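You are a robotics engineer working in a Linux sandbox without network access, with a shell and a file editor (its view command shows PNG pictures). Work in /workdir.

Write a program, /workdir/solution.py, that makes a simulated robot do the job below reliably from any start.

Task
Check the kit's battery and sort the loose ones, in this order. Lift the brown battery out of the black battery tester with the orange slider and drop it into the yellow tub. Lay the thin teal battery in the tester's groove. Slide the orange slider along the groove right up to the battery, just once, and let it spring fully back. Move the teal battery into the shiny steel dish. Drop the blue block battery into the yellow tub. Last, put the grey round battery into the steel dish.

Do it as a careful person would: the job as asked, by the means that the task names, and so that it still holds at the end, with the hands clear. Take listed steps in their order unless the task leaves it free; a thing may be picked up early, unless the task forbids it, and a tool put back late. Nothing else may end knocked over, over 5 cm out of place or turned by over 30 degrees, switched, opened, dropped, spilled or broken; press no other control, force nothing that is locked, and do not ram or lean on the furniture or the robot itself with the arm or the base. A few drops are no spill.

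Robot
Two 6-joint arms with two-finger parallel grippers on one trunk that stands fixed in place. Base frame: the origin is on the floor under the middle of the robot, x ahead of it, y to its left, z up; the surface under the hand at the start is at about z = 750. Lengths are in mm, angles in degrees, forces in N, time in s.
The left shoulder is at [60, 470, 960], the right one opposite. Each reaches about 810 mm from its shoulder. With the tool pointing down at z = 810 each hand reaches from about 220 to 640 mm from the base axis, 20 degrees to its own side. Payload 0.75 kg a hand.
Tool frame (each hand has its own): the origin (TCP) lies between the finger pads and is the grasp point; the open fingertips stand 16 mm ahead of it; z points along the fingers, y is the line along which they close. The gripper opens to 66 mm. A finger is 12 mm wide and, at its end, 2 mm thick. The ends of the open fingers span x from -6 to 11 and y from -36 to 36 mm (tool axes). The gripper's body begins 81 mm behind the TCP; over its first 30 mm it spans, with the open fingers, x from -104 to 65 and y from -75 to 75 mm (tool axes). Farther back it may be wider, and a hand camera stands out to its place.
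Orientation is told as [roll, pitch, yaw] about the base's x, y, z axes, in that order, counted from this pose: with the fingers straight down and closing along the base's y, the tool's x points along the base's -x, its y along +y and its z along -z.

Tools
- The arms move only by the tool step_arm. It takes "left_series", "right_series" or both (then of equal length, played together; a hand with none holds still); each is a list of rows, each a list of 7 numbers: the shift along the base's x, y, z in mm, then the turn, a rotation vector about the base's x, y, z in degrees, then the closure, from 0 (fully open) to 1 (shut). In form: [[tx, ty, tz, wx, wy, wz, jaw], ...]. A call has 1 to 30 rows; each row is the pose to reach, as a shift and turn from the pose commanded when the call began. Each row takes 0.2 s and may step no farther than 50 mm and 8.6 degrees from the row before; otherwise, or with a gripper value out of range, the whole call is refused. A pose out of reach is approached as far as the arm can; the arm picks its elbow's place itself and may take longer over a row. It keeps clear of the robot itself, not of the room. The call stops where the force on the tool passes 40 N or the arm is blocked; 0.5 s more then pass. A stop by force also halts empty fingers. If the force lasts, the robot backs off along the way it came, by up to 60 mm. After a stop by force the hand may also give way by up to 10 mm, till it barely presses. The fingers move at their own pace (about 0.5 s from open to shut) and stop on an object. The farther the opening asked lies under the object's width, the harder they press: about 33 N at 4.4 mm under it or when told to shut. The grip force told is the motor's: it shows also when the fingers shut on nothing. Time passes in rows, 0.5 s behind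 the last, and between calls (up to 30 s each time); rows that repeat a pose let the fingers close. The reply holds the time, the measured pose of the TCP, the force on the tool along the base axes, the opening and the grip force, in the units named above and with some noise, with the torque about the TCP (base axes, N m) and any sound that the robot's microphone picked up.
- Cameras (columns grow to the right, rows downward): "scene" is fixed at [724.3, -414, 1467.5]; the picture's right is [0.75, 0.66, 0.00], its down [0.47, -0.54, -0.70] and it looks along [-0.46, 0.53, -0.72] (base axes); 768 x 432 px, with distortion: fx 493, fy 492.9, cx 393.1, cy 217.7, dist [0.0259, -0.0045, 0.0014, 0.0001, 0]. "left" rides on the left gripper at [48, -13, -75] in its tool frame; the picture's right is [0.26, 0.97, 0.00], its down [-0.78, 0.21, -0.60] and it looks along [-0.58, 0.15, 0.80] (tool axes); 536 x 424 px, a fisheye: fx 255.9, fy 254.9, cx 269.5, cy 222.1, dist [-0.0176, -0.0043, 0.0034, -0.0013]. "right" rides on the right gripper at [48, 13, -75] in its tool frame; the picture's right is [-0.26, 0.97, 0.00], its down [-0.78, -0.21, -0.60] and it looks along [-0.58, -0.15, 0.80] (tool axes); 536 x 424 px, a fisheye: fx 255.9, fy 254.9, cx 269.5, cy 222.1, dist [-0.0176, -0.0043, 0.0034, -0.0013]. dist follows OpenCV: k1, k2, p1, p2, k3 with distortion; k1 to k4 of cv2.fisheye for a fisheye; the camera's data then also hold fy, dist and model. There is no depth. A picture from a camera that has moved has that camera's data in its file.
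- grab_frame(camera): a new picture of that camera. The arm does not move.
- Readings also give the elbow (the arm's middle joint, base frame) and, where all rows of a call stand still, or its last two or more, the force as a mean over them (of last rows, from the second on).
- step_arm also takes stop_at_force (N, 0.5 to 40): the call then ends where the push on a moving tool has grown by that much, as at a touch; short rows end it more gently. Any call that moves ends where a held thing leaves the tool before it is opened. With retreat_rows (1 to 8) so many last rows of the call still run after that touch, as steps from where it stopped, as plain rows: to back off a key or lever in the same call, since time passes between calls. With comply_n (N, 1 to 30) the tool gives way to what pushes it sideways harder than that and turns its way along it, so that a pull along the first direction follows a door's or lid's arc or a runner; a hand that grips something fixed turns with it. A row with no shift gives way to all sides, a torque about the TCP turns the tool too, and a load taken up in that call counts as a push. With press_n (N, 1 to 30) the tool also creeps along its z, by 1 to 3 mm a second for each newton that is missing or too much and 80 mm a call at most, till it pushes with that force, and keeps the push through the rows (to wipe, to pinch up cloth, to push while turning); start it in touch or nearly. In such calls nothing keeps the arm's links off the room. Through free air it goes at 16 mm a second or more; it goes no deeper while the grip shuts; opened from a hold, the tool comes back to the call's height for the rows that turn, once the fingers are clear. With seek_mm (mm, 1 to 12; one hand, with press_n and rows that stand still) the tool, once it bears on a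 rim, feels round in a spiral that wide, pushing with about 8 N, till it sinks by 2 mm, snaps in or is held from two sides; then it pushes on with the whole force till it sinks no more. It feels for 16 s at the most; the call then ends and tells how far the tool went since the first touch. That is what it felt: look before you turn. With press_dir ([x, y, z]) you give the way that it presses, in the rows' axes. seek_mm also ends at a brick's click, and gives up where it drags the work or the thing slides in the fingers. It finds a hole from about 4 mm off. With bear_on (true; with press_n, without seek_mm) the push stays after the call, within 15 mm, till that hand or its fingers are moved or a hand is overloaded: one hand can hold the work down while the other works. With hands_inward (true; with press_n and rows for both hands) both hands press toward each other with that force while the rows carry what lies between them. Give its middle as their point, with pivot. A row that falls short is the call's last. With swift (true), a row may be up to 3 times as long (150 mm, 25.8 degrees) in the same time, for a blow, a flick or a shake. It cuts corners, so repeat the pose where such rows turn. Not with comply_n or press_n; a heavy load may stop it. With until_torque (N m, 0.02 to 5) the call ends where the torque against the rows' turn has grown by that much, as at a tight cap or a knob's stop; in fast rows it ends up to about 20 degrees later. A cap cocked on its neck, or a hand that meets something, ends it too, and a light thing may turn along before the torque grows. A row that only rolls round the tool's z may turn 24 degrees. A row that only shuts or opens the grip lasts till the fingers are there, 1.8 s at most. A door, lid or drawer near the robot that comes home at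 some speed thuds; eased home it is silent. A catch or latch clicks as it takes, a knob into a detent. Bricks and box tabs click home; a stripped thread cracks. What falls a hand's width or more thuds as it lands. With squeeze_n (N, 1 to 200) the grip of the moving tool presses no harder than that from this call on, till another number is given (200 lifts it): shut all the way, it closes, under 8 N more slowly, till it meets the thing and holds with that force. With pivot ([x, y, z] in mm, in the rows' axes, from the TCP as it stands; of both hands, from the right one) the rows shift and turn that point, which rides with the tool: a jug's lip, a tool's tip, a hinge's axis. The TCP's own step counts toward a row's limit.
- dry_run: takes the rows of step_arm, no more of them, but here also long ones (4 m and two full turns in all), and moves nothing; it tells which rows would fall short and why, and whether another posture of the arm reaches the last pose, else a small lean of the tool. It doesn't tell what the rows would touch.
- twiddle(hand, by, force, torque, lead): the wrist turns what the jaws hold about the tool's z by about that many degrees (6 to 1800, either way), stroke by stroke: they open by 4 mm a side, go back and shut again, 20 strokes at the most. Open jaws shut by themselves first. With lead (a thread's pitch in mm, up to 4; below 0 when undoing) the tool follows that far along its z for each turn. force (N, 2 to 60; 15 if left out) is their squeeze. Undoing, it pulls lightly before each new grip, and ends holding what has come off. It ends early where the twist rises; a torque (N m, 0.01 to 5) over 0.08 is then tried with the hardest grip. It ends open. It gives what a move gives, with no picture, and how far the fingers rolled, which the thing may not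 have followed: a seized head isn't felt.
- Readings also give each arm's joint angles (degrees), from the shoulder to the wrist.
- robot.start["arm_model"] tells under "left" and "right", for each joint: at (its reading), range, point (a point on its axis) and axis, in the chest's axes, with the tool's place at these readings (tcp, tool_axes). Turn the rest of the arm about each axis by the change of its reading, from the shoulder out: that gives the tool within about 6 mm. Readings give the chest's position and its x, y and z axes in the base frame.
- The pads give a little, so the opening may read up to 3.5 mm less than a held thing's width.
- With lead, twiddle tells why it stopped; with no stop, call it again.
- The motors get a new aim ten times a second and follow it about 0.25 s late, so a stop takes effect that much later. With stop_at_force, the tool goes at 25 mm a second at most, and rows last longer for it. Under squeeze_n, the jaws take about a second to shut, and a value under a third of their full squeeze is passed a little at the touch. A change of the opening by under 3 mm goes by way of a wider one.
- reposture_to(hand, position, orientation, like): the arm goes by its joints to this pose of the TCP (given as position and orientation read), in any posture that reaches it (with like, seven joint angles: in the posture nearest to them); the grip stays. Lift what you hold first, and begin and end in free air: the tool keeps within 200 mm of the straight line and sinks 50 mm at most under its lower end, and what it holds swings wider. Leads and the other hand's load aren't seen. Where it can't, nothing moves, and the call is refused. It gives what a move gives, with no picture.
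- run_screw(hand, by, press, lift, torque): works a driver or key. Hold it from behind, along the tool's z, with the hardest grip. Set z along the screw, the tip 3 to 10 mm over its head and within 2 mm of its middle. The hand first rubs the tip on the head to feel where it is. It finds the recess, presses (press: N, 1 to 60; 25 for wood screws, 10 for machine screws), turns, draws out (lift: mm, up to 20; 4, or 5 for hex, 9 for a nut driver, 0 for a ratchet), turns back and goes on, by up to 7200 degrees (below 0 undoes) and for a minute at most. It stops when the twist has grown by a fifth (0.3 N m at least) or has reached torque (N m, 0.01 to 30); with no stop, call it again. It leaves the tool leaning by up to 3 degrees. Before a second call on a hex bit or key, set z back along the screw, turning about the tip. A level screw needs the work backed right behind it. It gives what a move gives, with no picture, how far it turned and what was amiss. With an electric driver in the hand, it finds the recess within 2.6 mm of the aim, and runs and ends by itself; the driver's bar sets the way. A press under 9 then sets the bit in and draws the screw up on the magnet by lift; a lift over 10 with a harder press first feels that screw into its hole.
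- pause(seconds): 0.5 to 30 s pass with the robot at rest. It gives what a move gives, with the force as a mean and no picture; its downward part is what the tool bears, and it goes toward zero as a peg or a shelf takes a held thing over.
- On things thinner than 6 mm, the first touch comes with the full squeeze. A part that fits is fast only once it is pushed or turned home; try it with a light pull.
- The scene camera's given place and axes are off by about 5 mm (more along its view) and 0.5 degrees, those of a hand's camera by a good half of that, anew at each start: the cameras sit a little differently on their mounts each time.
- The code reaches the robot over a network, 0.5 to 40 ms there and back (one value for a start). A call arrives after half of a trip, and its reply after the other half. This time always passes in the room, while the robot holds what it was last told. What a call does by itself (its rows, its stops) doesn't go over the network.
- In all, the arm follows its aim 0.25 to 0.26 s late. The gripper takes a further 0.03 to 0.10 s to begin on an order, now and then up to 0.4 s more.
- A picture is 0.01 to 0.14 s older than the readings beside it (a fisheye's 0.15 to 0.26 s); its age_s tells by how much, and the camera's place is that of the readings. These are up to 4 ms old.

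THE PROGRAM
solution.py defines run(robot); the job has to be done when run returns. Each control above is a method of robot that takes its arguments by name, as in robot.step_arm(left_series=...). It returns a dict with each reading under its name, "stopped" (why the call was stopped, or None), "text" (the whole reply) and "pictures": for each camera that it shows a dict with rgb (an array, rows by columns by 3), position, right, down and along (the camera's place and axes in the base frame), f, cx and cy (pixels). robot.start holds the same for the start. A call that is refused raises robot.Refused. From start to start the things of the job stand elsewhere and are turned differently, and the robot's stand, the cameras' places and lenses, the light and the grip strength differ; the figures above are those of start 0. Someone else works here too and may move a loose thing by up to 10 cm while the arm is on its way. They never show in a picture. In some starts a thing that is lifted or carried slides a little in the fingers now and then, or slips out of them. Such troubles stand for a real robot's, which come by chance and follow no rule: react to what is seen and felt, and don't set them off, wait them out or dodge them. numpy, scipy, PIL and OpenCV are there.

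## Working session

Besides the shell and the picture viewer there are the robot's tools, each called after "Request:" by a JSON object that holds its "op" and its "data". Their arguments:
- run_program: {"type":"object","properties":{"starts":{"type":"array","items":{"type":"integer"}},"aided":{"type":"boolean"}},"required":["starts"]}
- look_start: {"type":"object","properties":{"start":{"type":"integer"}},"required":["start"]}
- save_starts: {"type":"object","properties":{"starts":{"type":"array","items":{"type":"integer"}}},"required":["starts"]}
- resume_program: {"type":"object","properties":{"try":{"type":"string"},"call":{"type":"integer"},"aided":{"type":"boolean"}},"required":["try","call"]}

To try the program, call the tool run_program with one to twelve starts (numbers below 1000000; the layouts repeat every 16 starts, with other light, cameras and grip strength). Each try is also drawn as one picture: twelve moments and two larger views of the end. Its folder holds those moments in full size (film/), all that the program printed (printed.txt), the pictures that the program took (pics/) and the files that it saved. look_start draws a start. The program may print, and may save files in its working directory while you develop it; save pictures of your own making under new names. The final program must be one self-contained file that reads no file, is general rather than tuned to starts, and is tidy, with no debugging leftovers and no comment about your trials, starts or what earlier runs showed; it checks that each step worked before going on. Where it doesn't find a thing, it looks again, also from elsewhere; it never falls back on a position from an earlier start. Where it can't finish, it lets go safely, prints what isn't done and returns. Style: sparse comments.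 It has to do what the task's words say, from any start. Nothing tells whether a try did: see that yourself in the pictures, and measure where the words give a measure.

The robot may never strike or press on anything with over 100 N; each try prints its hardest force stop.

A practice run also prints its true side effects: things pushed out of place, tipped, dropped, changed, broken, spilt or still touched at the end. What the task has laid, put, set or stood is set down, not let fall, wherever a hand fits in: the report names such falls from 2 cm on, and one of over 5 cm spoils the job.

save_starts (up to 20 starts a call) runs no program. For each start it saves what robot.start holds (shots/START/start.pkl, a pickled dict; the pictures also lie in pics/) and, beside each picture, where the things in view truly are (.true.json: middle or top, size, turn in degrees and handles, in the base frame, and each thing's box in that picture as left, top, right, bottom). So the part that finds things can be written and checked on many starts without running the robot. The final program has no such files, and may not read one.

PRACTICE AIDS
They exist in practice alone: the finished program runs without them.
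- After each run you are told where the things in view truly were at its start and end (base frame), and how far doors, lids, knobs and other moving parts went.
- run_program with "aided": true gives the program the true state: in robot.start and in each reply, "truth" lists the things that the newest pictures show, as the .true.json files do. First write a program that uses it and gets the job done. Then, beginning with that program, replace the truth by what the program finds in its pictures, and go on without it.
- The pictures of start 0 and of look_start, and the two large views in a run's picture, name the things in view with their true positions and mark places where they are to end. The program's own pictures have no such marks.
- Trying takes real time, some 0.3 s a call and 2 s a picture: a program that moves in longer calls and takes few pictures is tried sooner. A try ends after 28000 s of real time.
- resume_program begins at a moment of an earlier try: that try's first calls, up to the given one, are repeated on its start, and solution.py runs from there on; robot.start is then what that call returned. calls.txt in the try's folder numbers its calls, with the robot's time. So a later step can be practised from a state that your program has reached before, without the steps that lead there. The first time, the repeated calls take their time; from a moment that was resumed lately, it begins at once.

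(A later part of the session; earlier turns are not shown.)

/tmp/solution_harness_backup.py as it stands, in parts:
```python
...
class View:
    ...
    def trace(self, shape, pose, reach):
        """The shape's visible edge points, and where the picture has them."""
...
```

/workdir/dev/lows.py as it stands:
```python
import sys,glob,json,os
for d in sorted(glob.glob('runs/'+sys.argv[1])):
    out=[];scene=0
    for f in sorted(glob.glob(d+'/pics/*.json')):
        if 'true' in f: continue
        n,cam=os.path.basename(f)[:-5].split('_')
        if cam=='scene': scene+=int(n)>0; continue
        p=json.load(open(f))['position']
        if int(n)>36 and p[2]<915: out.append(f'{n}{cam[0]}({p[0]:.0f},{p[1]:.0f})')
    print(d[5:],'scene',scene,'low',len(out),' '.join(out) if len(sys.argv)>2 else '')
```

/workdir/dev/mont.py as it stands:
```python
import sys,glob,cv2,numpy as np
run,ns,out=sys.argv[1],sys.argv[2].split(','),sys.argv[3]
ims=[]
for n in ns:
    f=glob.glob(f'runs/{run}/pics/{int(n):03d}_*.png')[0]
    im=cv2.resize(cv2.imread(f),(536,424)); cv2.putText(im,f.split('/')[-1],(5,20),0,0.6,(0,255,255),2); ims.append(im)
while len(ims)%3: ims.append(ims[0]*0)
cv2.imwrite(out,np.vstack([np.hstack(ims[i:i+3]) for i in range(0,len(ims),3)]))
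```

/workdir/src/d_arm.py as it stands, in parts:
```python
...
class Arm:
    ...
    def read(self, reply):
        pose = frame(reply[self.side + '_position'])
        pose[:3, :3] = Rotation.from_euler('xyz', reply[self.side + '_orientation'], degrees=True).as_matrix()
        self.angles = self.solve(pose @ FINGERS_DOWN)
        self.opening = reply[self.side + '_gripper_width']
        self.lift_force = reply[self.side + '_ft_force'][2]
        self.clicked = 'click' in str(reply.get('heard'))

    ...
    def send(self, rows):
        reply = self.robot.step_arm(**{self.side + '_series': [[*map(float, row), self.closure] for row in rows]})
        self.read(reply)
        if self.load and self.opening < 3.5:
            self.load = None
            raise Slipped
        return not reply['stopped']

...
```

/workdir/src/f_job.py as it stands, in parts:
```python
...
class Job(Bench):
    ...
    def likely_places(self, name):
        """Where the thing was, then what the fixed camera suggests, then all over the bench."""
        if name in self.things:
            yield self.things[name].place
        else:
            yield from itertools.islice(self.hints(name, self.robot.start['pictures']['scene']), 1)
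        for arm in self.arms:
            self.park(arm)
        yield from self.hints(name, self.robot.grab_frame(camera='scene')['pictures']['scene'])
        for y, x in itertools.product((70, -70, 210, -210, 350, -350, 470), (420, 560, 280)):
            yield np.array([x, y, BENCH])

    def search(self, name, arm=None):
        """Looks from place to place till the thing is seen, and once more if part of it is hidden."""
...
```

Request:
{"op": "run_program", "data": {"starts": [3200,3201,3202,3203,3204,3205,3206,3207]}}

```text
start 3200: the program ran to its end; ended at 376 s after 198 calls; force stops 0; side effects: none; picture: runs/032_start3200/film.png
truly, at the start (base frame, mm): double-a battery middle [370.0, 61.0, 771.0], turned -90.0 degrees; spent battery tub middle [345.0, -130.0, 785.0], turned -90.0 degrees; triple-a battery middle [549.0, 124.0, 755.0], turned -90.0 degrees; tester groove top [370.0, 61.0, 764.0], turned -90.0 degrees; tester slider middle [370.0, 28.0, 773.0], slid to -0.0 (shut 0.0, open 14.0); steel parts dish middle [473.0, -78.0, 758.0], turned -20.0 degrees; block battery middle [304.0, 170.0, 774.0], turned -7.0 degrees; rechargeable battery middle [374.0, 313.0, 757.0], turned -90.0 degrees; triple-a battery middle [368.0, -124.0, 758.0], turned -86.0 degrees; double-a battery middle [325.0, -130.0, 760.0], turned -82.0 degrees; triple-a battery middle [348.0, -133.0, 758.0], turned -99.0 degrees; battery tester middle [360.0, 60.0, 764.0], turned -90.0 degrees; drilled plywood offcut middle [465.0, -212.0, 754.0], turned -8.0 degrees; test jig middle [595.0, -145.0, 764.0], turned -94.0 degrees; red holder lead middle [476.0, 186.0, 751.0]; sprung jaw middle [601.0, -174.0, 767.0], slid to -0.0 (shut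 0.0, open 3.0)
truly, at the end (base frame, mm): double-a battery middle [324.0, -119.0, 760.0], turned -89.0 degrees; spent battery tub middle [345.0, -130.0, 785.0], turned -90.0 degrees; triple-a battery middle [499.0, -73.0, 757.0], turned -109.0 degrees; tester groove top [378.0, 62.0, 764.0], turned -89.0 degrees; tester slider middle [379.0, 29.0, 773.0], slid to -0.0 (shut 0.0, open 14.0); steel parts dish middle [474.0, -78.0, 758.0], turned -20.0 degrees; block battery middle [341.0, -126.0, 770.0], turned -111.0 degrees; rechargeable battery middle [454.0, -83.0, 759.0], turned -49.0 degrees; microfibre cloth middle [292.0, -532.0, 753.0], its own corners [[189.0, -425.0, 753.0], [183.0, -629.0, 753.0], [389.0, -636.0, 753.0], [395.0, -431.0, 754.0]], 100% lying open; sponge middle [480.0, -460.0, 766.0]; dynamo crank middle [457.0, 687.0, 818.0], turned to 0.0 degrees (shut 0.0, open 360.0); propeller middle [589.0, 571.0, 810.0], turned -82.0 degrees; hand dynamo middle [460.0, 720.0, 773.0], turned -95.0 degrees; fan switch middle [613.0, 477.0, 776.0], turned to -14.0 degrees (shut -14.0, open 14.0); black panel lead middle [586.0, 405.0, 751.0]; drilled plywood offcut middle [465.0, -212.0, 754.0], turned -8.0 degrees
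truly, parts that move: tester slider slides from 0 (shut) to 14 (open) mm: -0 at the start, -0 to 12.7 on the way, -0 at the end; sprung jaw slides from 0 (shut) to 3 (open) mm: -0 at the start, -0 to -0 on the way, -0 at the end; connector lever seven turns from 0 (shut) to 16 (open) degrees: -0 at the start, -0 to -0 on the way, -0 at the end; holder second spring slides from 0 (shut) to 9 (open) mm: -0 at the start, -0 to -0 on the way, -0 at the end; connector lever five turns from 0 (shut) to 16 (open) degrees: -0 at the start, -0 to -0 on the way, -0 at the end; connector lever eight turns from 0 (shut) to 16 (open) degrees: -0 at the start, -0 to -0 on the way, -0 at the end; dynamo crank turns from 0 (shut) to 360 (open) degrees: 0 at the start, 0 to 0 on the way, 0 at the end; fan switch turns from -14 (shut) to 14 (open) degrees: -14 at the start, -14 to -14 on the way, -14 at the end

start 3201: the program ran to its end; ended at 314 s after 178 calls; force stops 0; side effects: none; picture: runs/032_start3201/film.png
truly, at the start (base frame, mm): double-a battery middle [370.0, 61.0, 771.0], turned -90.0 degrees; spent battery tub middle [345.0, -130.0, 785.0], turned -90.0 degrees; triple-a battery middle [549.0, 124.0, 755.0], turned -90.0 degrees; tester groove top [370.0, 61.0, 764.0], turned -90.0 degrees; tester slider middle [370.0, 28.0, 773.0], slid to -0.0 (shut 0.0, open 14.0); steel parts dish middle [473.0, -4.0, 758.0], turned 105.0 degrees; block battery middle [285.0, 159.0, 774.0], turned -76.0 degrees; rechargeable battery middle [373.0, 257.0, 757.0], turned -164.0 degrees; double-a battery middle [325.0, -130.0, 760.0], turned -82.0 degrees; triple-a battery middle [348.0, -133.0, 758.0], turned -99.0 degrees; triple-a battery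 middle [368.0, -124.0, 758.0], turned -86.0 degrees; drilled plywood offcut middle [465.0, -212.0, 754.0], turned -8.0 degrees; battery tester middle [360.0, 60.0, 764.0], turned -90.0 degrees; red holder lead middle [476.0, 186.0, 751.0]; black motor lead middle [501.0, 285.0, 751.0]; red motor lead middle [501.0, 291.0, 751.0]
truly, at the end (base frame, mm): double-a battery middle [329.0, -120.0, 760.0], turned -88.0 degrees; spent battery tub middle [345.0, -130.0, 785.0], turned -90.0 degrees; triple-a battery middle [460.0, 10.0, 757.0], turned -106.0 degrees; tester groove top [375.0, 59.0, 764.0], turned -89.0 degrees; tester slider middle [376.0, 26.0, 773.0], slid to -0.0 (shut 0.0, open 14.0); steel parts dish middle [470.0, -4.0, 758.0], turned 104.0 degrees; block battery middle [367.0, -128.0, 776.0], turned -174.0 degrees; rechargeable battery middle [494.0, -23.0, 759.0], turned -105.0 degrees; microfibre cloth middle [292.0, -532.0, 753.0], its own corners [[189.0, -425.0, 753.0], [183.0, -629.0, 753.0], [389.0, -636.0, 753.0], [395.0, -431.0, 754.0]], 100% lying open; sponge middle [480.0, -460.0, 766.0]; red motor lead middle [501.0, 291.0, 751.0]; black motor lead middle [501.0, 285.0, 751.0]; black panel lead middle [586.0, 405.0, 751.0]; drilled plywood offcut middle [465.0, -212.0, 754.0], turned -8.0 degrees; large pulley middle [515.0, 256.0, 751.0], turned -103.0 degrees; round motor middle [546.0, 284.0, 756.0], turned -90.0 degrees
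truly, parts that move: tester slider slides from 0 (shut) to 14 (open) mm: -0 at the start, -0 to 12.7 on the way, -0 at the end; connector lever seven turns from 0 (shut) to 16 (open) degrees: -0 at the start, -0 to -0 on the way, -0 at the end; connector lever five turns from 0 (shut) to 16 (open) degrees: -0 at the start, -0 to -0 on the way, -0 at the end; holder second spring slides from 0 (shut) to 9 (open) mm: -0 at the start, -0 to -0 on the way, -0 at the end; connector lever eight turns from 0 (shut) to 16 (open) degrees: -0 at the start, -0 to -0 on the way, -0 at the end; round motor shaft turns from 0 (shut) to 360 (open) degrees: -0 at the start, -0 to -0 on the way, -0 at the end; sprung jaw slides from 0 (shut) to 3 (open) mm: -0 at the start, -0 to -0 on the way, -0 at the end; dynamo crank turns from 0 (shut) to 360 (open) degrees: 0 at the start, 0 to 0 on the way, 0 at the end

start 3202: the program ran to its end; ended at 296 s after 172 calls; force stops 0; side effects: none; picture: runs/032_start3202/film.png
truly, at the start (base frame, mm): double-a battery middle [370.0, 111.0, 771.0], turned -90.0 degrees; spent battery tub middle [345.0, -80.0, 785.0], turned -90.0 degrees; triple-a battery middle [549.0, 174.0, 755.0], turned -90.0 degrees; tester groove top [370.0, 111.0, 764.0], turned -90.0 degrees; tester slider middle [370.0, 78.0, 773.0], slid to -0.0 (shut 0.0, open 14.0); steel parts dish middle [478.0, 45.0, 758.0], turned 119.0 degrees; block battery middle [295.0, 188.0, 774.0], turned 122.0 degrees; rechargeable battery middle [345.0, 354.0, 757.0], turned -53.0 degrees; double-a battery middle [325.0, -80.0, 760.0], turned -82.0 degrees; triple-a battery middle [348.0, -83.0, 758.0], turned -99.0 degrees; triple-a battery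 middle [368.0, -74.0, 758.0], turned -86.0 degrees; drilled plywood offcut middle [465.0, -162.0, 754.0], turned -8.0 degrees; battery tester middle [360.0, 110.0, 764.0], turned -90.0 degrees; test jig middle [595.0, -95.0, 764.0], turned -94.0 degrees; sprung jaw middle [601.0, -124.0, 767.0], slid to -0.0 (shut 0.0, open 3.0); black test lead middle [655.0, -67.0, 776.0]
truly, at the end (base frame, mm): double-a battery middle [324.0, -78.0, 760.0], turned -89.0 degrees; spent battery tub middle [345.0, -80.0, 785.0], turned -90.0 degrees; triple-a battery middle [461.0, 55.0, 757.0], turned -91.0 degrees; tester groove top [374.0, 105.0, 764.0], turned -89.0 degrees; tester slider middle [375.0, 72.0, 773.0], slid to -0.0 (shut 0.0, open 14.0); steel parts dish middle [476.0, 43.0, 758.0], turned 119.0 degrees; block battery middle [345.0, -62.0, 766.0], turned -130.0 degrees; rechargeable battery middle [501.0, 31.0, 759.0], turned 90.0 degrees; microfibre cloth middle [292.0, -482.0, 753.0], its own corners [[189.0, -375.0, 753.0], [183.0, -579.0, 753.0], [389.0, -586.0, 753.0], [395.0, -381.0, 754.0]], 100% lying open; sponge middle [480.0, -410.0, 766.0]; black motor lead middle [501.0, 335.0, 751.0]; dynamo crank middle [457.0, 737.0, 818.0], turned to 0.0 degrees (shut 0.0, open 360.0); large pulley middle [515.0, 306.0, 751.0], turned -103.0 degrees; drive belt middle [520.0, 306.0, 751.0]; round motor middle [546.0, 333.0, 756.0], turned -90.0 degrees; propeller middle [589.0, 621.0, 810.0], turned -82.0 degrees
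truly, parts that move: tester slider slides from 0 (shut) to 14 (open) mm: -0 at the start, -0 to 12.7 on the way, -0 at the end; sprung jaw slides from 0 (shut) to 3 (open) mm: -0 at the start, -0 to -0 on the way, -0 at the end; connector lever seven turns from 0 (shut) to 16 (open) degrees: -0 at the start, -0 to -0 on the way, -0 at the end; connector lever eight turns from 0 (shut) to 16 (open) degrees: -0 at the start, -0 to -0 on the way, -0 at the end; connector lever five turns from 0 (shut) to 16 (open) degrees: -0 at the start, -0 to -0 on the way, -0 at the end; holder second spring slides from 0 (shut) to 9 (open) mm: -0 at the start, -0 to -0 on the way, -0 at the end; dynamo crank turns from 0 (shut) to 360 (open) degrees: 0 at the start, 0 to 0 on the way, 0 at the end; round motor shaft turns from 0 (shut) to 360 (open) degrees: -0 at the start, -0 to -0 on the way, -0 at the end

start 3203: the program ran to its end; ended at 410 s after 213 calls; force stops 0; side effects: none; picture: runs/032_start3203/film.png
truly, at the start (base frame, mm): double-a battery middle [370.0, 61.0, 771.0], turned -90.0 degrees; spent battery tub middle [345.0, -130.0, 785.0], turned -90.0 degrees; triple-a battery middle [549.0, 124.0, 755.0], turned -90.0 degrees; tester groove top [370.0, 61.0, 764.0], turned -90.0 degrees; tester slider middle [370.0, 28.0, 773.0], slid to -0.0 (shut 0.0, open 14.0); steel parts dish middle [559.0, 8.0, 758.0], turned -116.0 degrees; block battery middle [309.0, 138.0, 774.0], turned -127.0 degrees; rechargeable battery middle [382.0, 299.0, 757.0], turned -98.0 degrees; double-a battery middle [325.0, -130.0, 760.0], turned -82.0 degrees; triple-a battery middle [348.0, -133.0, 758.0], turned -99.0 degrees; triple-a battery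 middle [368.0, -124.0, 758.0], turned -86.0 degrees; battery tester middle [360.0, 60.0, 764.0], turned -90.0 degrees; drilled plywood offcut middle [465.0, -212.0, 754.0], turned -8.0 degrees; test jig middle [595.0, -145.0, 764.0], turned -94.0 degrees; sprung jaw middle [601.0, -174.0, 767.0], slid to -0.0 (shut 0.0, open 3.0); black test lead middle [655.0, -117.0, 776.0]
truly, at the end (base frame, mm): double-a battery middle [334.0, -119.0, 760.0], turned -91.0 degrees; spent battery tub middle [345.0, -130.0, 785.0], turned -90.0 degrees; triple-a battery middle [558.0, 28.0, 757.0], turned -26.0 degrees; tester groove top [382.0, 58.0, 764.0], turned -91.0 degrees; tester slider middle [381.0, 24.0, 773.0], slid to -0.0 (shut 0.0, open 14.0); steel parts dish middle [562.0, 9.0, 758.0], turned -116.0 degrees; block battery middle [355.0, -126.0, 778.0], turned 173.0 degrees; rechargeable battery middle [542.0, -11.0, 759.0], turned -26.0 degrees; microfibre cloth middle [292.0, -532.0, 753.0], its own corners [[189.0, -425.0, 753.0], [183.0, -629.0, 753.0], [389.0, -636.0, 753.0], [395.0, -431.0, 754.0]], 100% lying open; sponge middle [480.0, -460.0, 766.0]; red motor lead middle [501.0, 291.0, 751.0]; black motor lead middle [501.0, 285.0, 751.0]; large pulley middle [515.0, 256.0, 751.0], turned -103.0 degrees; round motor middle [546.0, 284.0, 756.0], turned -90.0 degrees; drive belt middle [520.0, 256.0, 751.0]; drilled plywood offcut middle [465.0, -212.0, 754.0], turned -8.0 degrees
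truly, parts that move: tester slider slides from 0 (shut) to 14 (open) mm: -0 at the start, -0 to 12.7 on the way, -0 at the end; sprung jaw slides from 0 (shut) to 3 (open) mm: -0 at the start, -0 to -0 on the way, -0 at the end; connector lever seven turns from 0 (shut) to 16 (open) degrees: -0 at the start, -0 to -0 on the way, -0 at the end; connector lever five turns from 0 (shut) to 16 (open) degrees: -0 at the start, -0 to -0 on the way, -0 at the end; holder second spring slides from 0 (shut) to 9 (open) mm: -0 at the start, -0 to -0 on the way, -0 at the end; connector lever eight turns from 0 (shut) to 16 (open) degrees: -0 at the start, -0 to -0 on the way, -0 at the end; connector lever six turns from 0 (shut) to 16 (open) degrees: -0 at the start, -0 to -0 on the way, -0 at the end; round motor shaft turns from 0 (shut) to 360 (open) degrees: -0 at the start, -0 to -0 on the way, -0 at the end

start 3204: the program ran to its end; ended at 377 s after 204 calls; force stops 0; side effects: none; picture: runs/032_start3204/film.png
truly, at the start (base frame, mm): double-a battery middle [420.0, 11.0, 771.0], turned -90.0 degrees; spent battery tub middle [395.0, -180.0, 785.0], turned -90.0 degrees; triple-a battery middle [599.0, 74.0, 755.0], turned -90.0 degrees; tester groove top [420.0, 11.0, 764.0], turned -90.0 degrees; tester slider middle [420.0, -22.0, 773.0], slid to -0.0 (shut 0.0, open 14.0); steel parts dish middle [517.0, -61.0, 758.0], turned 81.0 degrees; block battery middle [350.0, 93.0, 774.0], turned -9.0 degrees; rechargeable battery middle [410.0, 202.0, 757.0], turned -105.0 degrees; double-a battery middle [375.0, -180.0, 760.0], turned -82.0 degrees; triple-a battery middle [398.0, -183.0, 758.0], turned -99.0 degrees; triple-a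 battery middle [418.0, -174.0, 758.0], turned -86.0 degrees; battery tester middle [410.0, 10.0, 764.0], turned -90.0 degrees; red holder lead middle [526.0, 136.0, 751.0]; large pulley middle [565.0, 206.0, 751.0], turned -103.0 degrees; drilled plywood offcut middle [515.0, -262.0, 754.0], turned -8.0 degrees; drive belt middle [570.0, 206.0, 751.0]
truly, at the end (base frame, mm): double-a battery middle [391.0, -152.0, 760.0], turned 18.0 degrees; spent battery tub middle [395.0, -180.0, 785.0], turned -90.0 degrees; triple-a battery middle [513.0, -38.0, 757.0], turned -129.0 degrees; tester groove top [430.0, 16.0, 764.0], turned -90.0 degrees; tester slider middle [430.0, -17.0, 773.0], slid to -0.0 (shut 0.0, open 14.0); steel parts dish middle [518.0, -60.0, 758.0], turned 81.0 degrees; block battery middle [379.0, -189.0, 774.0], turned 1.0 degrees; rechargeable battery middle [525.0, -80.0, 759.0], turned -129.0 degrees; microfibre cloth middle [342.0, -582.0, 753.0], its own corners [[239.0, -475.0, 753.0], [233.0, -679.0, 753.0], [439.0, -686.0, 753.0], [445.0, -481.0, 754.0]], 100% lying open; sponge middle [530.0, -510.0, 766.0]; drilled plywood offcut middle [515.0, -262.0, 754.0], turned -8.0 degrees; triple-a battery middle [421.0, -186.0, 758.0], turned -93.0 degrees; triple-a battery middle [432.0, -173.0, 758.0], turned -90.0 degrees
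truly, parts that move: tester slider slides from 0 (shut) to 14 (open) mm: -0 at the start, -0 to 12.7 on the way, -0 at the end; connector lever seven turns from 0 (shut) to 16 (open) degrees: -0 at the start, -0 to -0 on the way, -0 at the end; connector lever five turns from 0 (shut) to 16 (open) degrees: -0 at the start, -0 to -0 on the way, -0 at the end; holder second spring slides from 0 (shut) to 9 (open) mm: -0 at the start, -0 to -0 on the way, -0 at the end; connector lever eight turns from 0 (shut) to 16 (open) degrees: -0 at the start, -0 to -0 on the way, -0 at the end; sprung jaw slides from 0 (shut) to 3 (open) mm: -0 at the start, -0 to -0 on the way, -0 at the end; dynamo crank turns from 0 (shut) to 360 (open) degrees: 0 at the start, 0 to 0 on the way, 0 at the end; connector lever six turns from 0 (shut) to 16 (open) degrees: -0 at the start, -0 to -0 on the way, -0 at the end

start 3205: the program ran to its end; ended at 443 s after 241 calls; force stops 0; side effects: none; picture: runs/032_start3205/film.png
truly, at the start (base frame, mm): double-a battery middle [370.0, 61.0, 771.0], turned -90.0 degrees; spent battery tub middle [345.0, -130.0, 785.0], turned -90.0 degrees; triple-a battery middle [549.0, 124.0, 755.0], turned -90.0 degrees; tester groove top [370.0, 61.0, 764.0], turned -90.0 degrees; tester slider middle [370.0, 28.0, 773.0], slid to -0.0 (shut 0.0, open 14.0); steel parts dish middle [475.0, -81.0, 758.0], turned 24.0 degrees; block battery middle [307.0, 145.0, 774.0], turned -27.0 degrees; rechargeable battery middle [357.0, 194.0, 757.0], turned 170.0 degrees; double-a battery middle [325.0, -130.0, 760.0], turned -82.0 degrees; triple-a battery middle [348.0, -133.0, 758.0], turned -99.0 degrees; triple-a battery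 middle [368.0, -124.0, 758.0], turned -86.0 degrees; drilled plywood offcut middle [465.0, -212.0, 754.0], turned -8.0 degrees; red holder lead middle [476.0, 186.0, 751.0]; black motor lead middle [501.0, 285.0, 751.0]; red motor lead middle [501.0, 291.0, 751.0]; battery tester middle [360.0, 60.0, 764.0], turned -90.0 degrees
truly, at the end (base frame, mm): double-a battery middle [324.0, -120.0, 760.0], turned -90.0 degrees; spent battery tub middle [345.0, -130.0, 785.0], turned -90.0 degrees; triple-a battery middle [459.0, -85.0, 757.0], turned -66.0 degrees; tester groove top [380.0, 62.0, 764.0], turned -90.0 degrees; tester slider middle [380.0, 28.0, 773.0], slid to -0.0 (shut 0.0, open 14.0); steel parts dish middle [472.0, -80.0, 758.0], turned 24.0 degrees; block battery middle [339.0, -157.0, 769.0], turned -93.0 degrees; rechargeable battery middle [491.0, -69.0, 759.0], turned 84.0 degrees; microfibre cloth middle [292.0, -532.0, 753.0], its own corners [[189.0, -425.0, 753.0], [183.0, -629.0, 753.0], [389.0, -636.0, 753.0], [395.0, -431.0, 754.0]], 100% lying open; sponge middle [480.0, -460.0, 766.0]; dynamo crank middle [457.0, 687.0, 818.0], turned to 0.0 degrees (shut 0.0, open 360.0); red motor lead middle [501.0, 291.0, 751.0]; black motor lead middle [501.0, 285.0, 751.0]; hand dynamo middle [460.0, 720.0, 773.0], turned -95.0 degrees; drilled plywood offcut middle [465.0, -212.0, 754.0], turned -8.0 degrees; large pulley middle [515.0, 256.0, 751.0], turned -103.0 degrees
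truly, parts that move: tester slider slides from 0 (shut) to 14 (open) mm: -0 at the start, -0 to 12.7 on the way, -0 at the end; connector lever eight turns from 0 (shut) to 16 (open) degrees: -0 at the start, -0 to -0 on the way, -0 at the end; connector lever seven turns from 0 (shut) to 16 (open) degrees: -0 at the start, -0 to -0 on the way, -0 at the end; connector lever five turns from 0 (shut) to 16 (open) degrees: -0 at the start, -0 to -0 on the way, -0 at the end; holder second spring slides from 0 (shut) to 9 (open) mm: -0 at the start, -0 to -0 on the way, -0 at the end; dynamo crank turns from 0 (shut) to 360 (open) degrees: 0 at the start, 0 to 0 on the way, 0 at the end; round motor shaft turns from 0 (shut) to 360 (open) degrees: -0 at the start, -0 to -0 on the way, -0 at the end; sprung jaw slides from 0 (shut) to 3 (open) mm: -0 at the start, -0 to -0 on the way, -0 at the end

start 3206: the program ran to its end; ended at 309 s after 180 calls; force stops 0; side effects: none; picture: runs/032_start3206/film.png
truly, at the start (base frame, mm): double-a battery middle [370.0, 61.0, 771.0], turned -90.0 degrees; spent battery tub middle [345.0, -130.0, 785.0], turned -90.0 degrees; triple-a battery middle [549.0, 124.0, 755.0], turned -90.0 degrees; tester groove top [370.0, 61.0, 764.0], turned -90.0 degrees; tester slider middle [370.0, 28.0, 773.0], slid to -0.0 (shut 0.0, open 14.0); steel parts dish middle [470.0, -17.0, 758.0], turned -8.0 degrees; block battery middle [299.0, 151.0, 774.0], turned -64.0 degrees; rechargeable battery middle [370.0, 206.0, 757.0], turned -127.0 degrees; double-a battery middle [325.0, -130.0, 760.0], turned -82.0 degrees; triple-a battery middle [348.0, -133.0, 758.0], turned -99.0 degrees; triple-a battery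 middle [368.0, -124.0, 758.0], turned -86.0 degrees; red holder lead middle [476.0, 186.0, 751.0]; battery tester middle [360.0, 60.0, 764.0], turned -90.0 degrees; black motor lead middle [501.0, 285.0, 751.0]; red motor lead middle [501.0, 291.0, 751.0]; large pulley middle [515.0, 256.0, 751.0], turned -103.0 degrees
truly, at the end (base frame, mm): double-a battery middle [325.0, -124.0, 760.0], turned -88.0 degrees; spent battery tub middle [345.0, -130.0, 785.0], turned -90.0 degrees; triple-a battery middle [452.0, -9.0, 757.0], turned -97.0 degrees; tester groove top [378.0, 61.0, 764.0], turned -90.0 degrees; tester slider middle [378.0, 28.0, 773.0], slid to -0.0 (shut 0.0, open 14.0); steel parts dish middle [469.0, -19.0, 758.0], turned -8.0 degrees; block battery middle [341.0, -136.0, 770.0], turned -112.0 degrees; rechargeable battery middle [499.0, -20.0, 759.0], turned -68.0 degrees; microfibre cloth middle [292.0, -532.0, 753.0], its own corners [[189.0, -425.0, 753.0], [183.0, -629.0, 753.0], [389.0, -636.0, 753.0], [395.0, -431.0, 754.0]], 100% lying open; sponge middle [480.0, -460.0, 766.0]; red motor lead middle [501.0, 291.0, 751.0]; black motor lead middle [501.0, 285.0, 751.0]; hand dynamo middle [460.0, 720.0, 773.0], turned -95.0 degrees; fan switch middle [613.0, 477.0, 776.0], turned to -14.0 degrees (shut -14.0, open 14.0); drilled plywood offcut middle [465.0, -212.0, 754.0], turned -8.0 degrees; black panel lead middle [586.0, 405.0, 751.0]
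truly, parts that move: tester slider slides from 0 (shut) to 14 (open) mm: -0 at the start, -0 to 12.7 on the way, -0 at the end; connector lever seven turns from 0 (shut) to 16 (open) degrees: -0 at the start, -0 to -0 on the way, -0 at the end; connector lever five turns from 0 (shut) to 16 (open) degrees: -0 at the start, -0 to -0 on the way, -0 at the end; holder second spring slides from 0 (shut) to 9 (open) mm: -0 at the start, -0 to -0 on the way, -0 at the end; fan switch turns from -14 (shut) to 14 (open) degrees: -14 at the start, -14 to -14 on the way, -14 at the end; round motor shaft turns from 0 (shut) to 360 (open) degrees: -0 at the start, -0 to -0 on the way, -0 at the end; connector lever eight turns from 0 (shut) to 16 (open) degrees: -0 at the start, -0 to -0 on the way, -0 at the end; sprung jaw slides from 0 (shut) to 3 (open) mm: -0 at the start, -0 to -0 on the way, -0 at the end

start 3207: the program ran to its end; ended at 385 s after 209 calls; force stops 0; side effects: none; picture: runs/032_start3207/film.png
truly, at the start (base frame, mm): double-a battery middle [370.0, 61.0, 771.0], turned -90.0 degrees; spent battery tub middle [345.0, -130.0, 785.0], turned -90.0 degrees; triple-a battery middle [549.0, 124.0, 755.0], turned -90.0 degrees; tester groove top [370.0, 61.0, 764.0], turned -90.0 degrees; tester slider middle [370.0, 28.0, 773.0], slid to -0.0 (shut 0.0, open 14.0); steel parts dish middle [472.0, -113.0, 758.0], turned 114.0 degrees; block battery middle [293.0, 166.0, 774.0], turned 169.0 degrees; rechargeable battery middle [350.0, 233.0, 757.0], turned 10.0 degrees; double-a battery middle [325.0, -130.0, 760.0], turned -82.0 degrees; triple-a battery middle [368.0, -124.0, 758.0], turned -86.0 degrees; triple-a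 battery middle [348.0, -133.0, 758.0], turned -99.0 degrees; black motor lead middle [501.0, 285.0, 751.0]; large pulley middle [515.0, 256.0, 751.0], turned -103.0 degrees; drive belt middle [520.0, 256.0, 751.0]; red holder lead middle [476.0, 186.0, 751.0]; round motor middle [546.0, 284.0, 756.0], turned -90.0 degrees
truly, at the end (base frame, mm): double-a battery middle [324.0, -126.0, 760.0], turned -88.0 degrees; spent battery tub middle [345.0, -130.0, 785.0], turned -90.0 degrees; triple-a battery middle [491.0, -125.0, 757.0], turned -126.0 degrees; tester groove top [374.0, 62.0, 764.0], turned -90.0 degrees; tester slider middle [374.0, 29.0, 773.0], slid to -0.0 (shut 0.0, open 14.0); steel parts dish middle [475.0, -111.0, 758.0], turned 114.0 degrees; block battery middle [355.0, -134.0, 769.0], turned 91.0 degrees; rechargeable battery middle [457.0, -98.0, 759.0], turned -96.0 degrees; microfibre cloth middle [292.0, -532.0, 753.0], its own corners [[189.0, -425.0, 753.0], [183.0, -629.0, 753.0], [389.0, -636.0, 753.0], [395.0, -431.0, 754.0]], 100% lying open; sponge middle [480.0, -460.0, 766.0]; dynamo crank middle [457.0, 687.0, 818.0], turned to 0.0 degrees (shut 0.0, open 360.0); propeller middle [589.0, 571.0, 810.0], turned -82.0 degrees; black motor lead middle [501.0, 285.0, 751.0]; hand dynamo middle [460.0, 720.0, 773.0], turned -95.0 degrees; fan switch middle [613.0, 477.0, 776.0], turned to -14.0 degrees (shut -14.0, open 14.0); black panel lead middle [586.0, 405.0, 751.0]
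truly, parts that move: tester slider slides from 0 (shut) to 14 (open) mm: -0 at the start, -0 to 12.7 on the way, -0 at the end; connector lever seven turns from 0 (shut) to 16 (open) degrees: -0 at the start, -0 to -0 on the way, -0 at the end; connector lever five turns from 0 (shut) to 16 (open) degrees: -0 at the start, -0 to -0 on the way, -0 at the end; holder second spring slides from 0 (shut) to 9 (open) mm: -0 at the start, -0 to -0 on the way, -0 at the end; dynamo crank turns from 0 (shut) to 360 (open) degrees: 0 at the start, 0 to 0 on the way, 0 at the end; fan switch turns from -14 (shut) to 14 (open) degrees: -14 at the start, -14 to -14 on the way, -14 at the end; connector lever eight turns from 0 (shut) to 16 (open) degrees: -0 at the start, -0 to -0 on the way, -0 at the end; sprung jaw slides from 0 (shut) to 3 (open) mm: -0 at the start, -0 to -0 on the way, -0 at the end
```

```bash
cd /workdir; for d in runs/032*; do echo -n "$(wc -c < $d/printed.txt) "; done; echo; python3 dev/lows.py '032*' v; ls runs/032_start3205/pics | grep png | sed 's/.png//;s/_left/l/;s/_right/r/' | tr '\n' ' '; echo; ls runs/032_start3203/pics | grep png | sed 's/.png//;s/_left/l/;s/_right/r/' | tr '\n' ' '
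```

```text
0 0 0 0 0 0 0 0 
032_start3200 scene 0 low 15 050r(360,-20) 074r(433,-25) 084l(517,169) 087l(521,165) 100l(353,110) 117l(356,69) 121l(361,65) 124l(360,80) 141r(369,-14) 153r(461,-150) 169l(251,161) 181l(294,-69) 198l(358,390) 211l(300,434) 225l(382,-34)
032_start3201 scene 0 low 12 050r(361,-14) 082l(521,176) 095l(353,116) 112l(355,77) 116l(361,73) 119l(361,88) 132l(359,128) 144l(446,80) 160l(258,185) 172l(298,-61) 188l(358,242) 201l(476,-30)
032_start3202 scene 0 low 13 048l(352,159) 061l(297,-19) 078l(531,226) 091l(354,165) 106l(354,125) 111l(360,122) 114l(361,135) 127l(358,177) 139l(445,120) 154l(255,220) 165l(298,-22) 180l(310,370) 194l(493,7)
032_start3203 scene 0 low 17 050r(356,-10) 074r(419,-15) 084l(524,166) 097l(352,111) 113l(355,68) 118l(358,64) 121l(359,78) 134l(357,145) 143l(465,40) 146l(469,46) 163l(277,88) 175l(289,-70) 193l(372,338) 206l(318,258) 230l(286,40) 238l(449,15) 242l(457,16)
032_start3204 scene 0 low 14 046r(406,-51) 070r(473,-51) 080l(563,143) 093l(401,85) 109l(412,46) 114l(413,45) 117l(413,59) 134r(416,-56) 146r(452,-91) 161r(292,96) 174r(346,-179) 193l(402,242) 220r(283,-55) 232r(476,-121)
032_start3205 scene 0 low 15 049r(361,-17) 082l(528,181) 095l(361,120) 112l(367,80) 116l(370,77) 119l(371,92) 136r(368,-12) 155r(300,3) 170r(475,-162) 187l(264,160) 199l(307,-55) 215l(311,194) 233l(320,206) 259r(284,-62) 271r(477,-134)
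032_start3206 scene 0 low 12 049r(359,-17) 082l(523,181) 095l(356,119) 112l(358,80) 116l(364,76) 120l(364,91) 132l(361,132) 145l(433,66) 159l(263,188) 171l(302,-58) 188l(399,276) 203l(444,42)
032_start3207 scene 0 low 14 049r(354,-13) 082l(523,180) 095l(358,118) 099l(357,116) 115l(359,77) 119l(363,73) 123l(364,89) 140r(358,-8) 152r(431,-177) 168l(246,166) 180l(301,-60) 197l(307,214) 223r(277,-48) 236r(436,-142)
000l 000r 000_scene 004l 007l 009l 012l 014l 020r 022r 025r 028r 030r 033r 035r 039l 045r 049r 057r 059r 063r 070r 075l 078l 082l 090l 092l 095l 105l 107l 112l 116l 119l 125l 130r 136r 144r 147r 150r 155r 162r 164r 166r 170r 177r 182l 187l 193l 196l 199l 206l 208l 211l 215l 223l 226l 228l 233l 240l 242l 250l 255r 259r 265r 267r 271r 278r 
000l 000r 000_scene 004l 007l 009l 012l 014l 020r 022r 025r 028r 030r 033r 035r 039l 045r 050r 057r 061r 064r 072r 074r 079l 084l 091l 094l 097l 106l 109l 113l 118l 121l 127l 129l 134l 141l 143l 146l 154l 158l 163l 169l 172l 175l 182l 186l 188l 193l 199l 201l 206l 213l 215l 223l 225l 230l 236l 238l 242l 249l 
```

```bash
cd /workdir; python3 dev/mont.py 032_start3205 136,144,147,155,162,177 /tmp/m.png; sed -n 110,124p runs/032_start3205/calls.txt | sed 's/step_arm/m/;s/grab_frame/PIC/' | tr '\n' ';'
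```

```text
110 201.6 s m;111 201.6 s PIC;112 203.3 s m;113 205.4 s m;114 206.7 s m;115 208.6 s m;116 210.9 s m;117 212.5 s m;118 212.5 s PIC;119 215.7 s m;120 216.8 s m;121 216.8 s PIC;122 221.8 s m;123 221.8 s PIC;124 225.4 s m;
```

View /tmp/m.png

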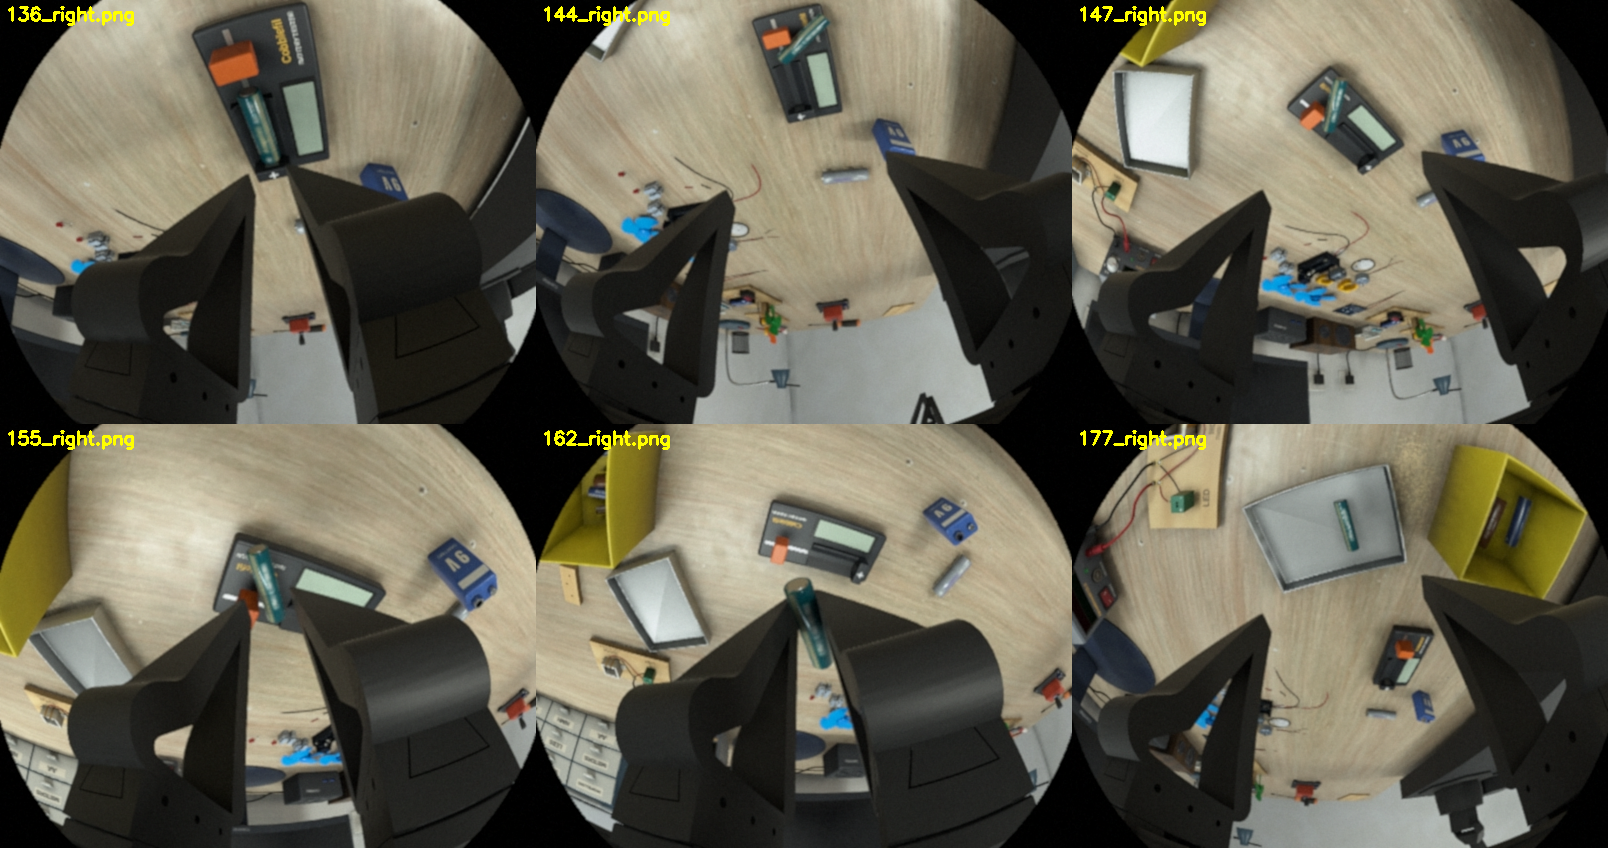

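```bash
cd /workdir; python3 - <<'E'
import glob,re,collections
n=collections.Counter();ev=[]
for d in sorted(glob.glob('runs/*')):
    try: L=open(d+'/trace.txt').read().splitlines()
    except: continue
    cur=None;inj=False;side='?'
    for l in L:
        m=re.search(r'plan_pick (\w+) battery = \((\w+)',l)
        if m: side=m[2]
        m=re.search(r'close_in (\w+) battery = <\[([^\]]*)\] \[([^\]]*)\]>',l)
        if m: cur=(m[1],side,'groove' if float(m[2].split()[2])>782 and m[1]!='block' else 'bench'); ang=m[3].split()[1:]; inj=False
        if 'shut' in l and cur and cur!='x': n[cur]+=1; t0=float(l.split()[0]); op=l.split()[-1]; last=cur; cur=None
        if 'INJECT' in l: inj=True
        if ('left the tool' in l or 'SLID' in l) and not inj:
            try: ev.append((d[5:],last,ang,op,'+%.0fs'%(float(l.split()[0])-t0),'SLID '+l.split()[-1][:5] if 'SLID' in l else 'LOST'))
            except NameError: ev.append((d,l[:90]))
print(dict(n))
for e in ev: print(*e)
E
grep -l "left the tool" runs/*/printed.txt runs/*/trace.txt 2>/dev/null | tr '\n' ' '
```

```text
{('brown', 'left', 'groove'): 25, ('teal', 'left', 'bench'): 64, ('brown', 'right', 'groove'): 39, ('teal', 'right', 'groove'): 17, ('block', 'left', 'bench'): 51, ('grey', 'left', 'bench'): 61, ('teal', 'left', 'groove'): 40, ('block', 'right', 'bench'): 13, ('teal', 'right', 'bench'): 1, ('grey', 'right', 'bench'): 14, ('brown', 'right', 'bench'): 6, ('brown', 'left', 'bench'): 3}
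009_start46 ('teal', 'left', 'bench') ['0.', '-10.'] 9.2 +19s LOST
012_start4 ('teal', 'right', 'groove') ['-7.', '10.'] 8.4 +15s LOST
014_start0 ('brown', 'right', 'groove') ['0.', '20.'] 12.6 +4s SLID -7.49
014_start1 ('teal', 'left', 'groove') ['-0.', '-10.'] 8.9 +16s LOST
014_start1 ('teal', 'left', 'bench') ['9.', '-27.'] 9.2 +4s SLID 1.499
015_start4 ('teal', 'left', 'bench') ['-13.', '-29.'] 8.7 +4s SLID 3.500
015_start5 ('teal', 'left', 'bench') ['-7.', '-10.'] 9.3 +4s SLID -2.99
018_start9 ('teal', 'left', 'groove') ['-0.', '-20.'] 9.1 +4s SLID 3.499
022_start35 ('grey', 'left', 'bench') ['0.', '-0.'] 12.9 +60s SLID 2.0
022_start35 ('grey', 'left', 'bench') ['0.', '-0.'] 12.9 +81s LOST
026_start60 ('teal', 'right', 'groove') ['0.', '10.'] 9.0 +11s SLID -2.49
027_start64 ('teal', 'right', 'groove') ['-6.', '11.'] 8.3 +14s LOST
027_start65 ('teal', 'left', 'bench') ['-7.', '-10.'] 9.2 +7s SLID 2.000
runs/009_start46/trace.txt runs/012_start4/trace.txt runs/014_start1/trace.txt runs/022_start35/trace.txt runs/027_start64/trace.txt 
```

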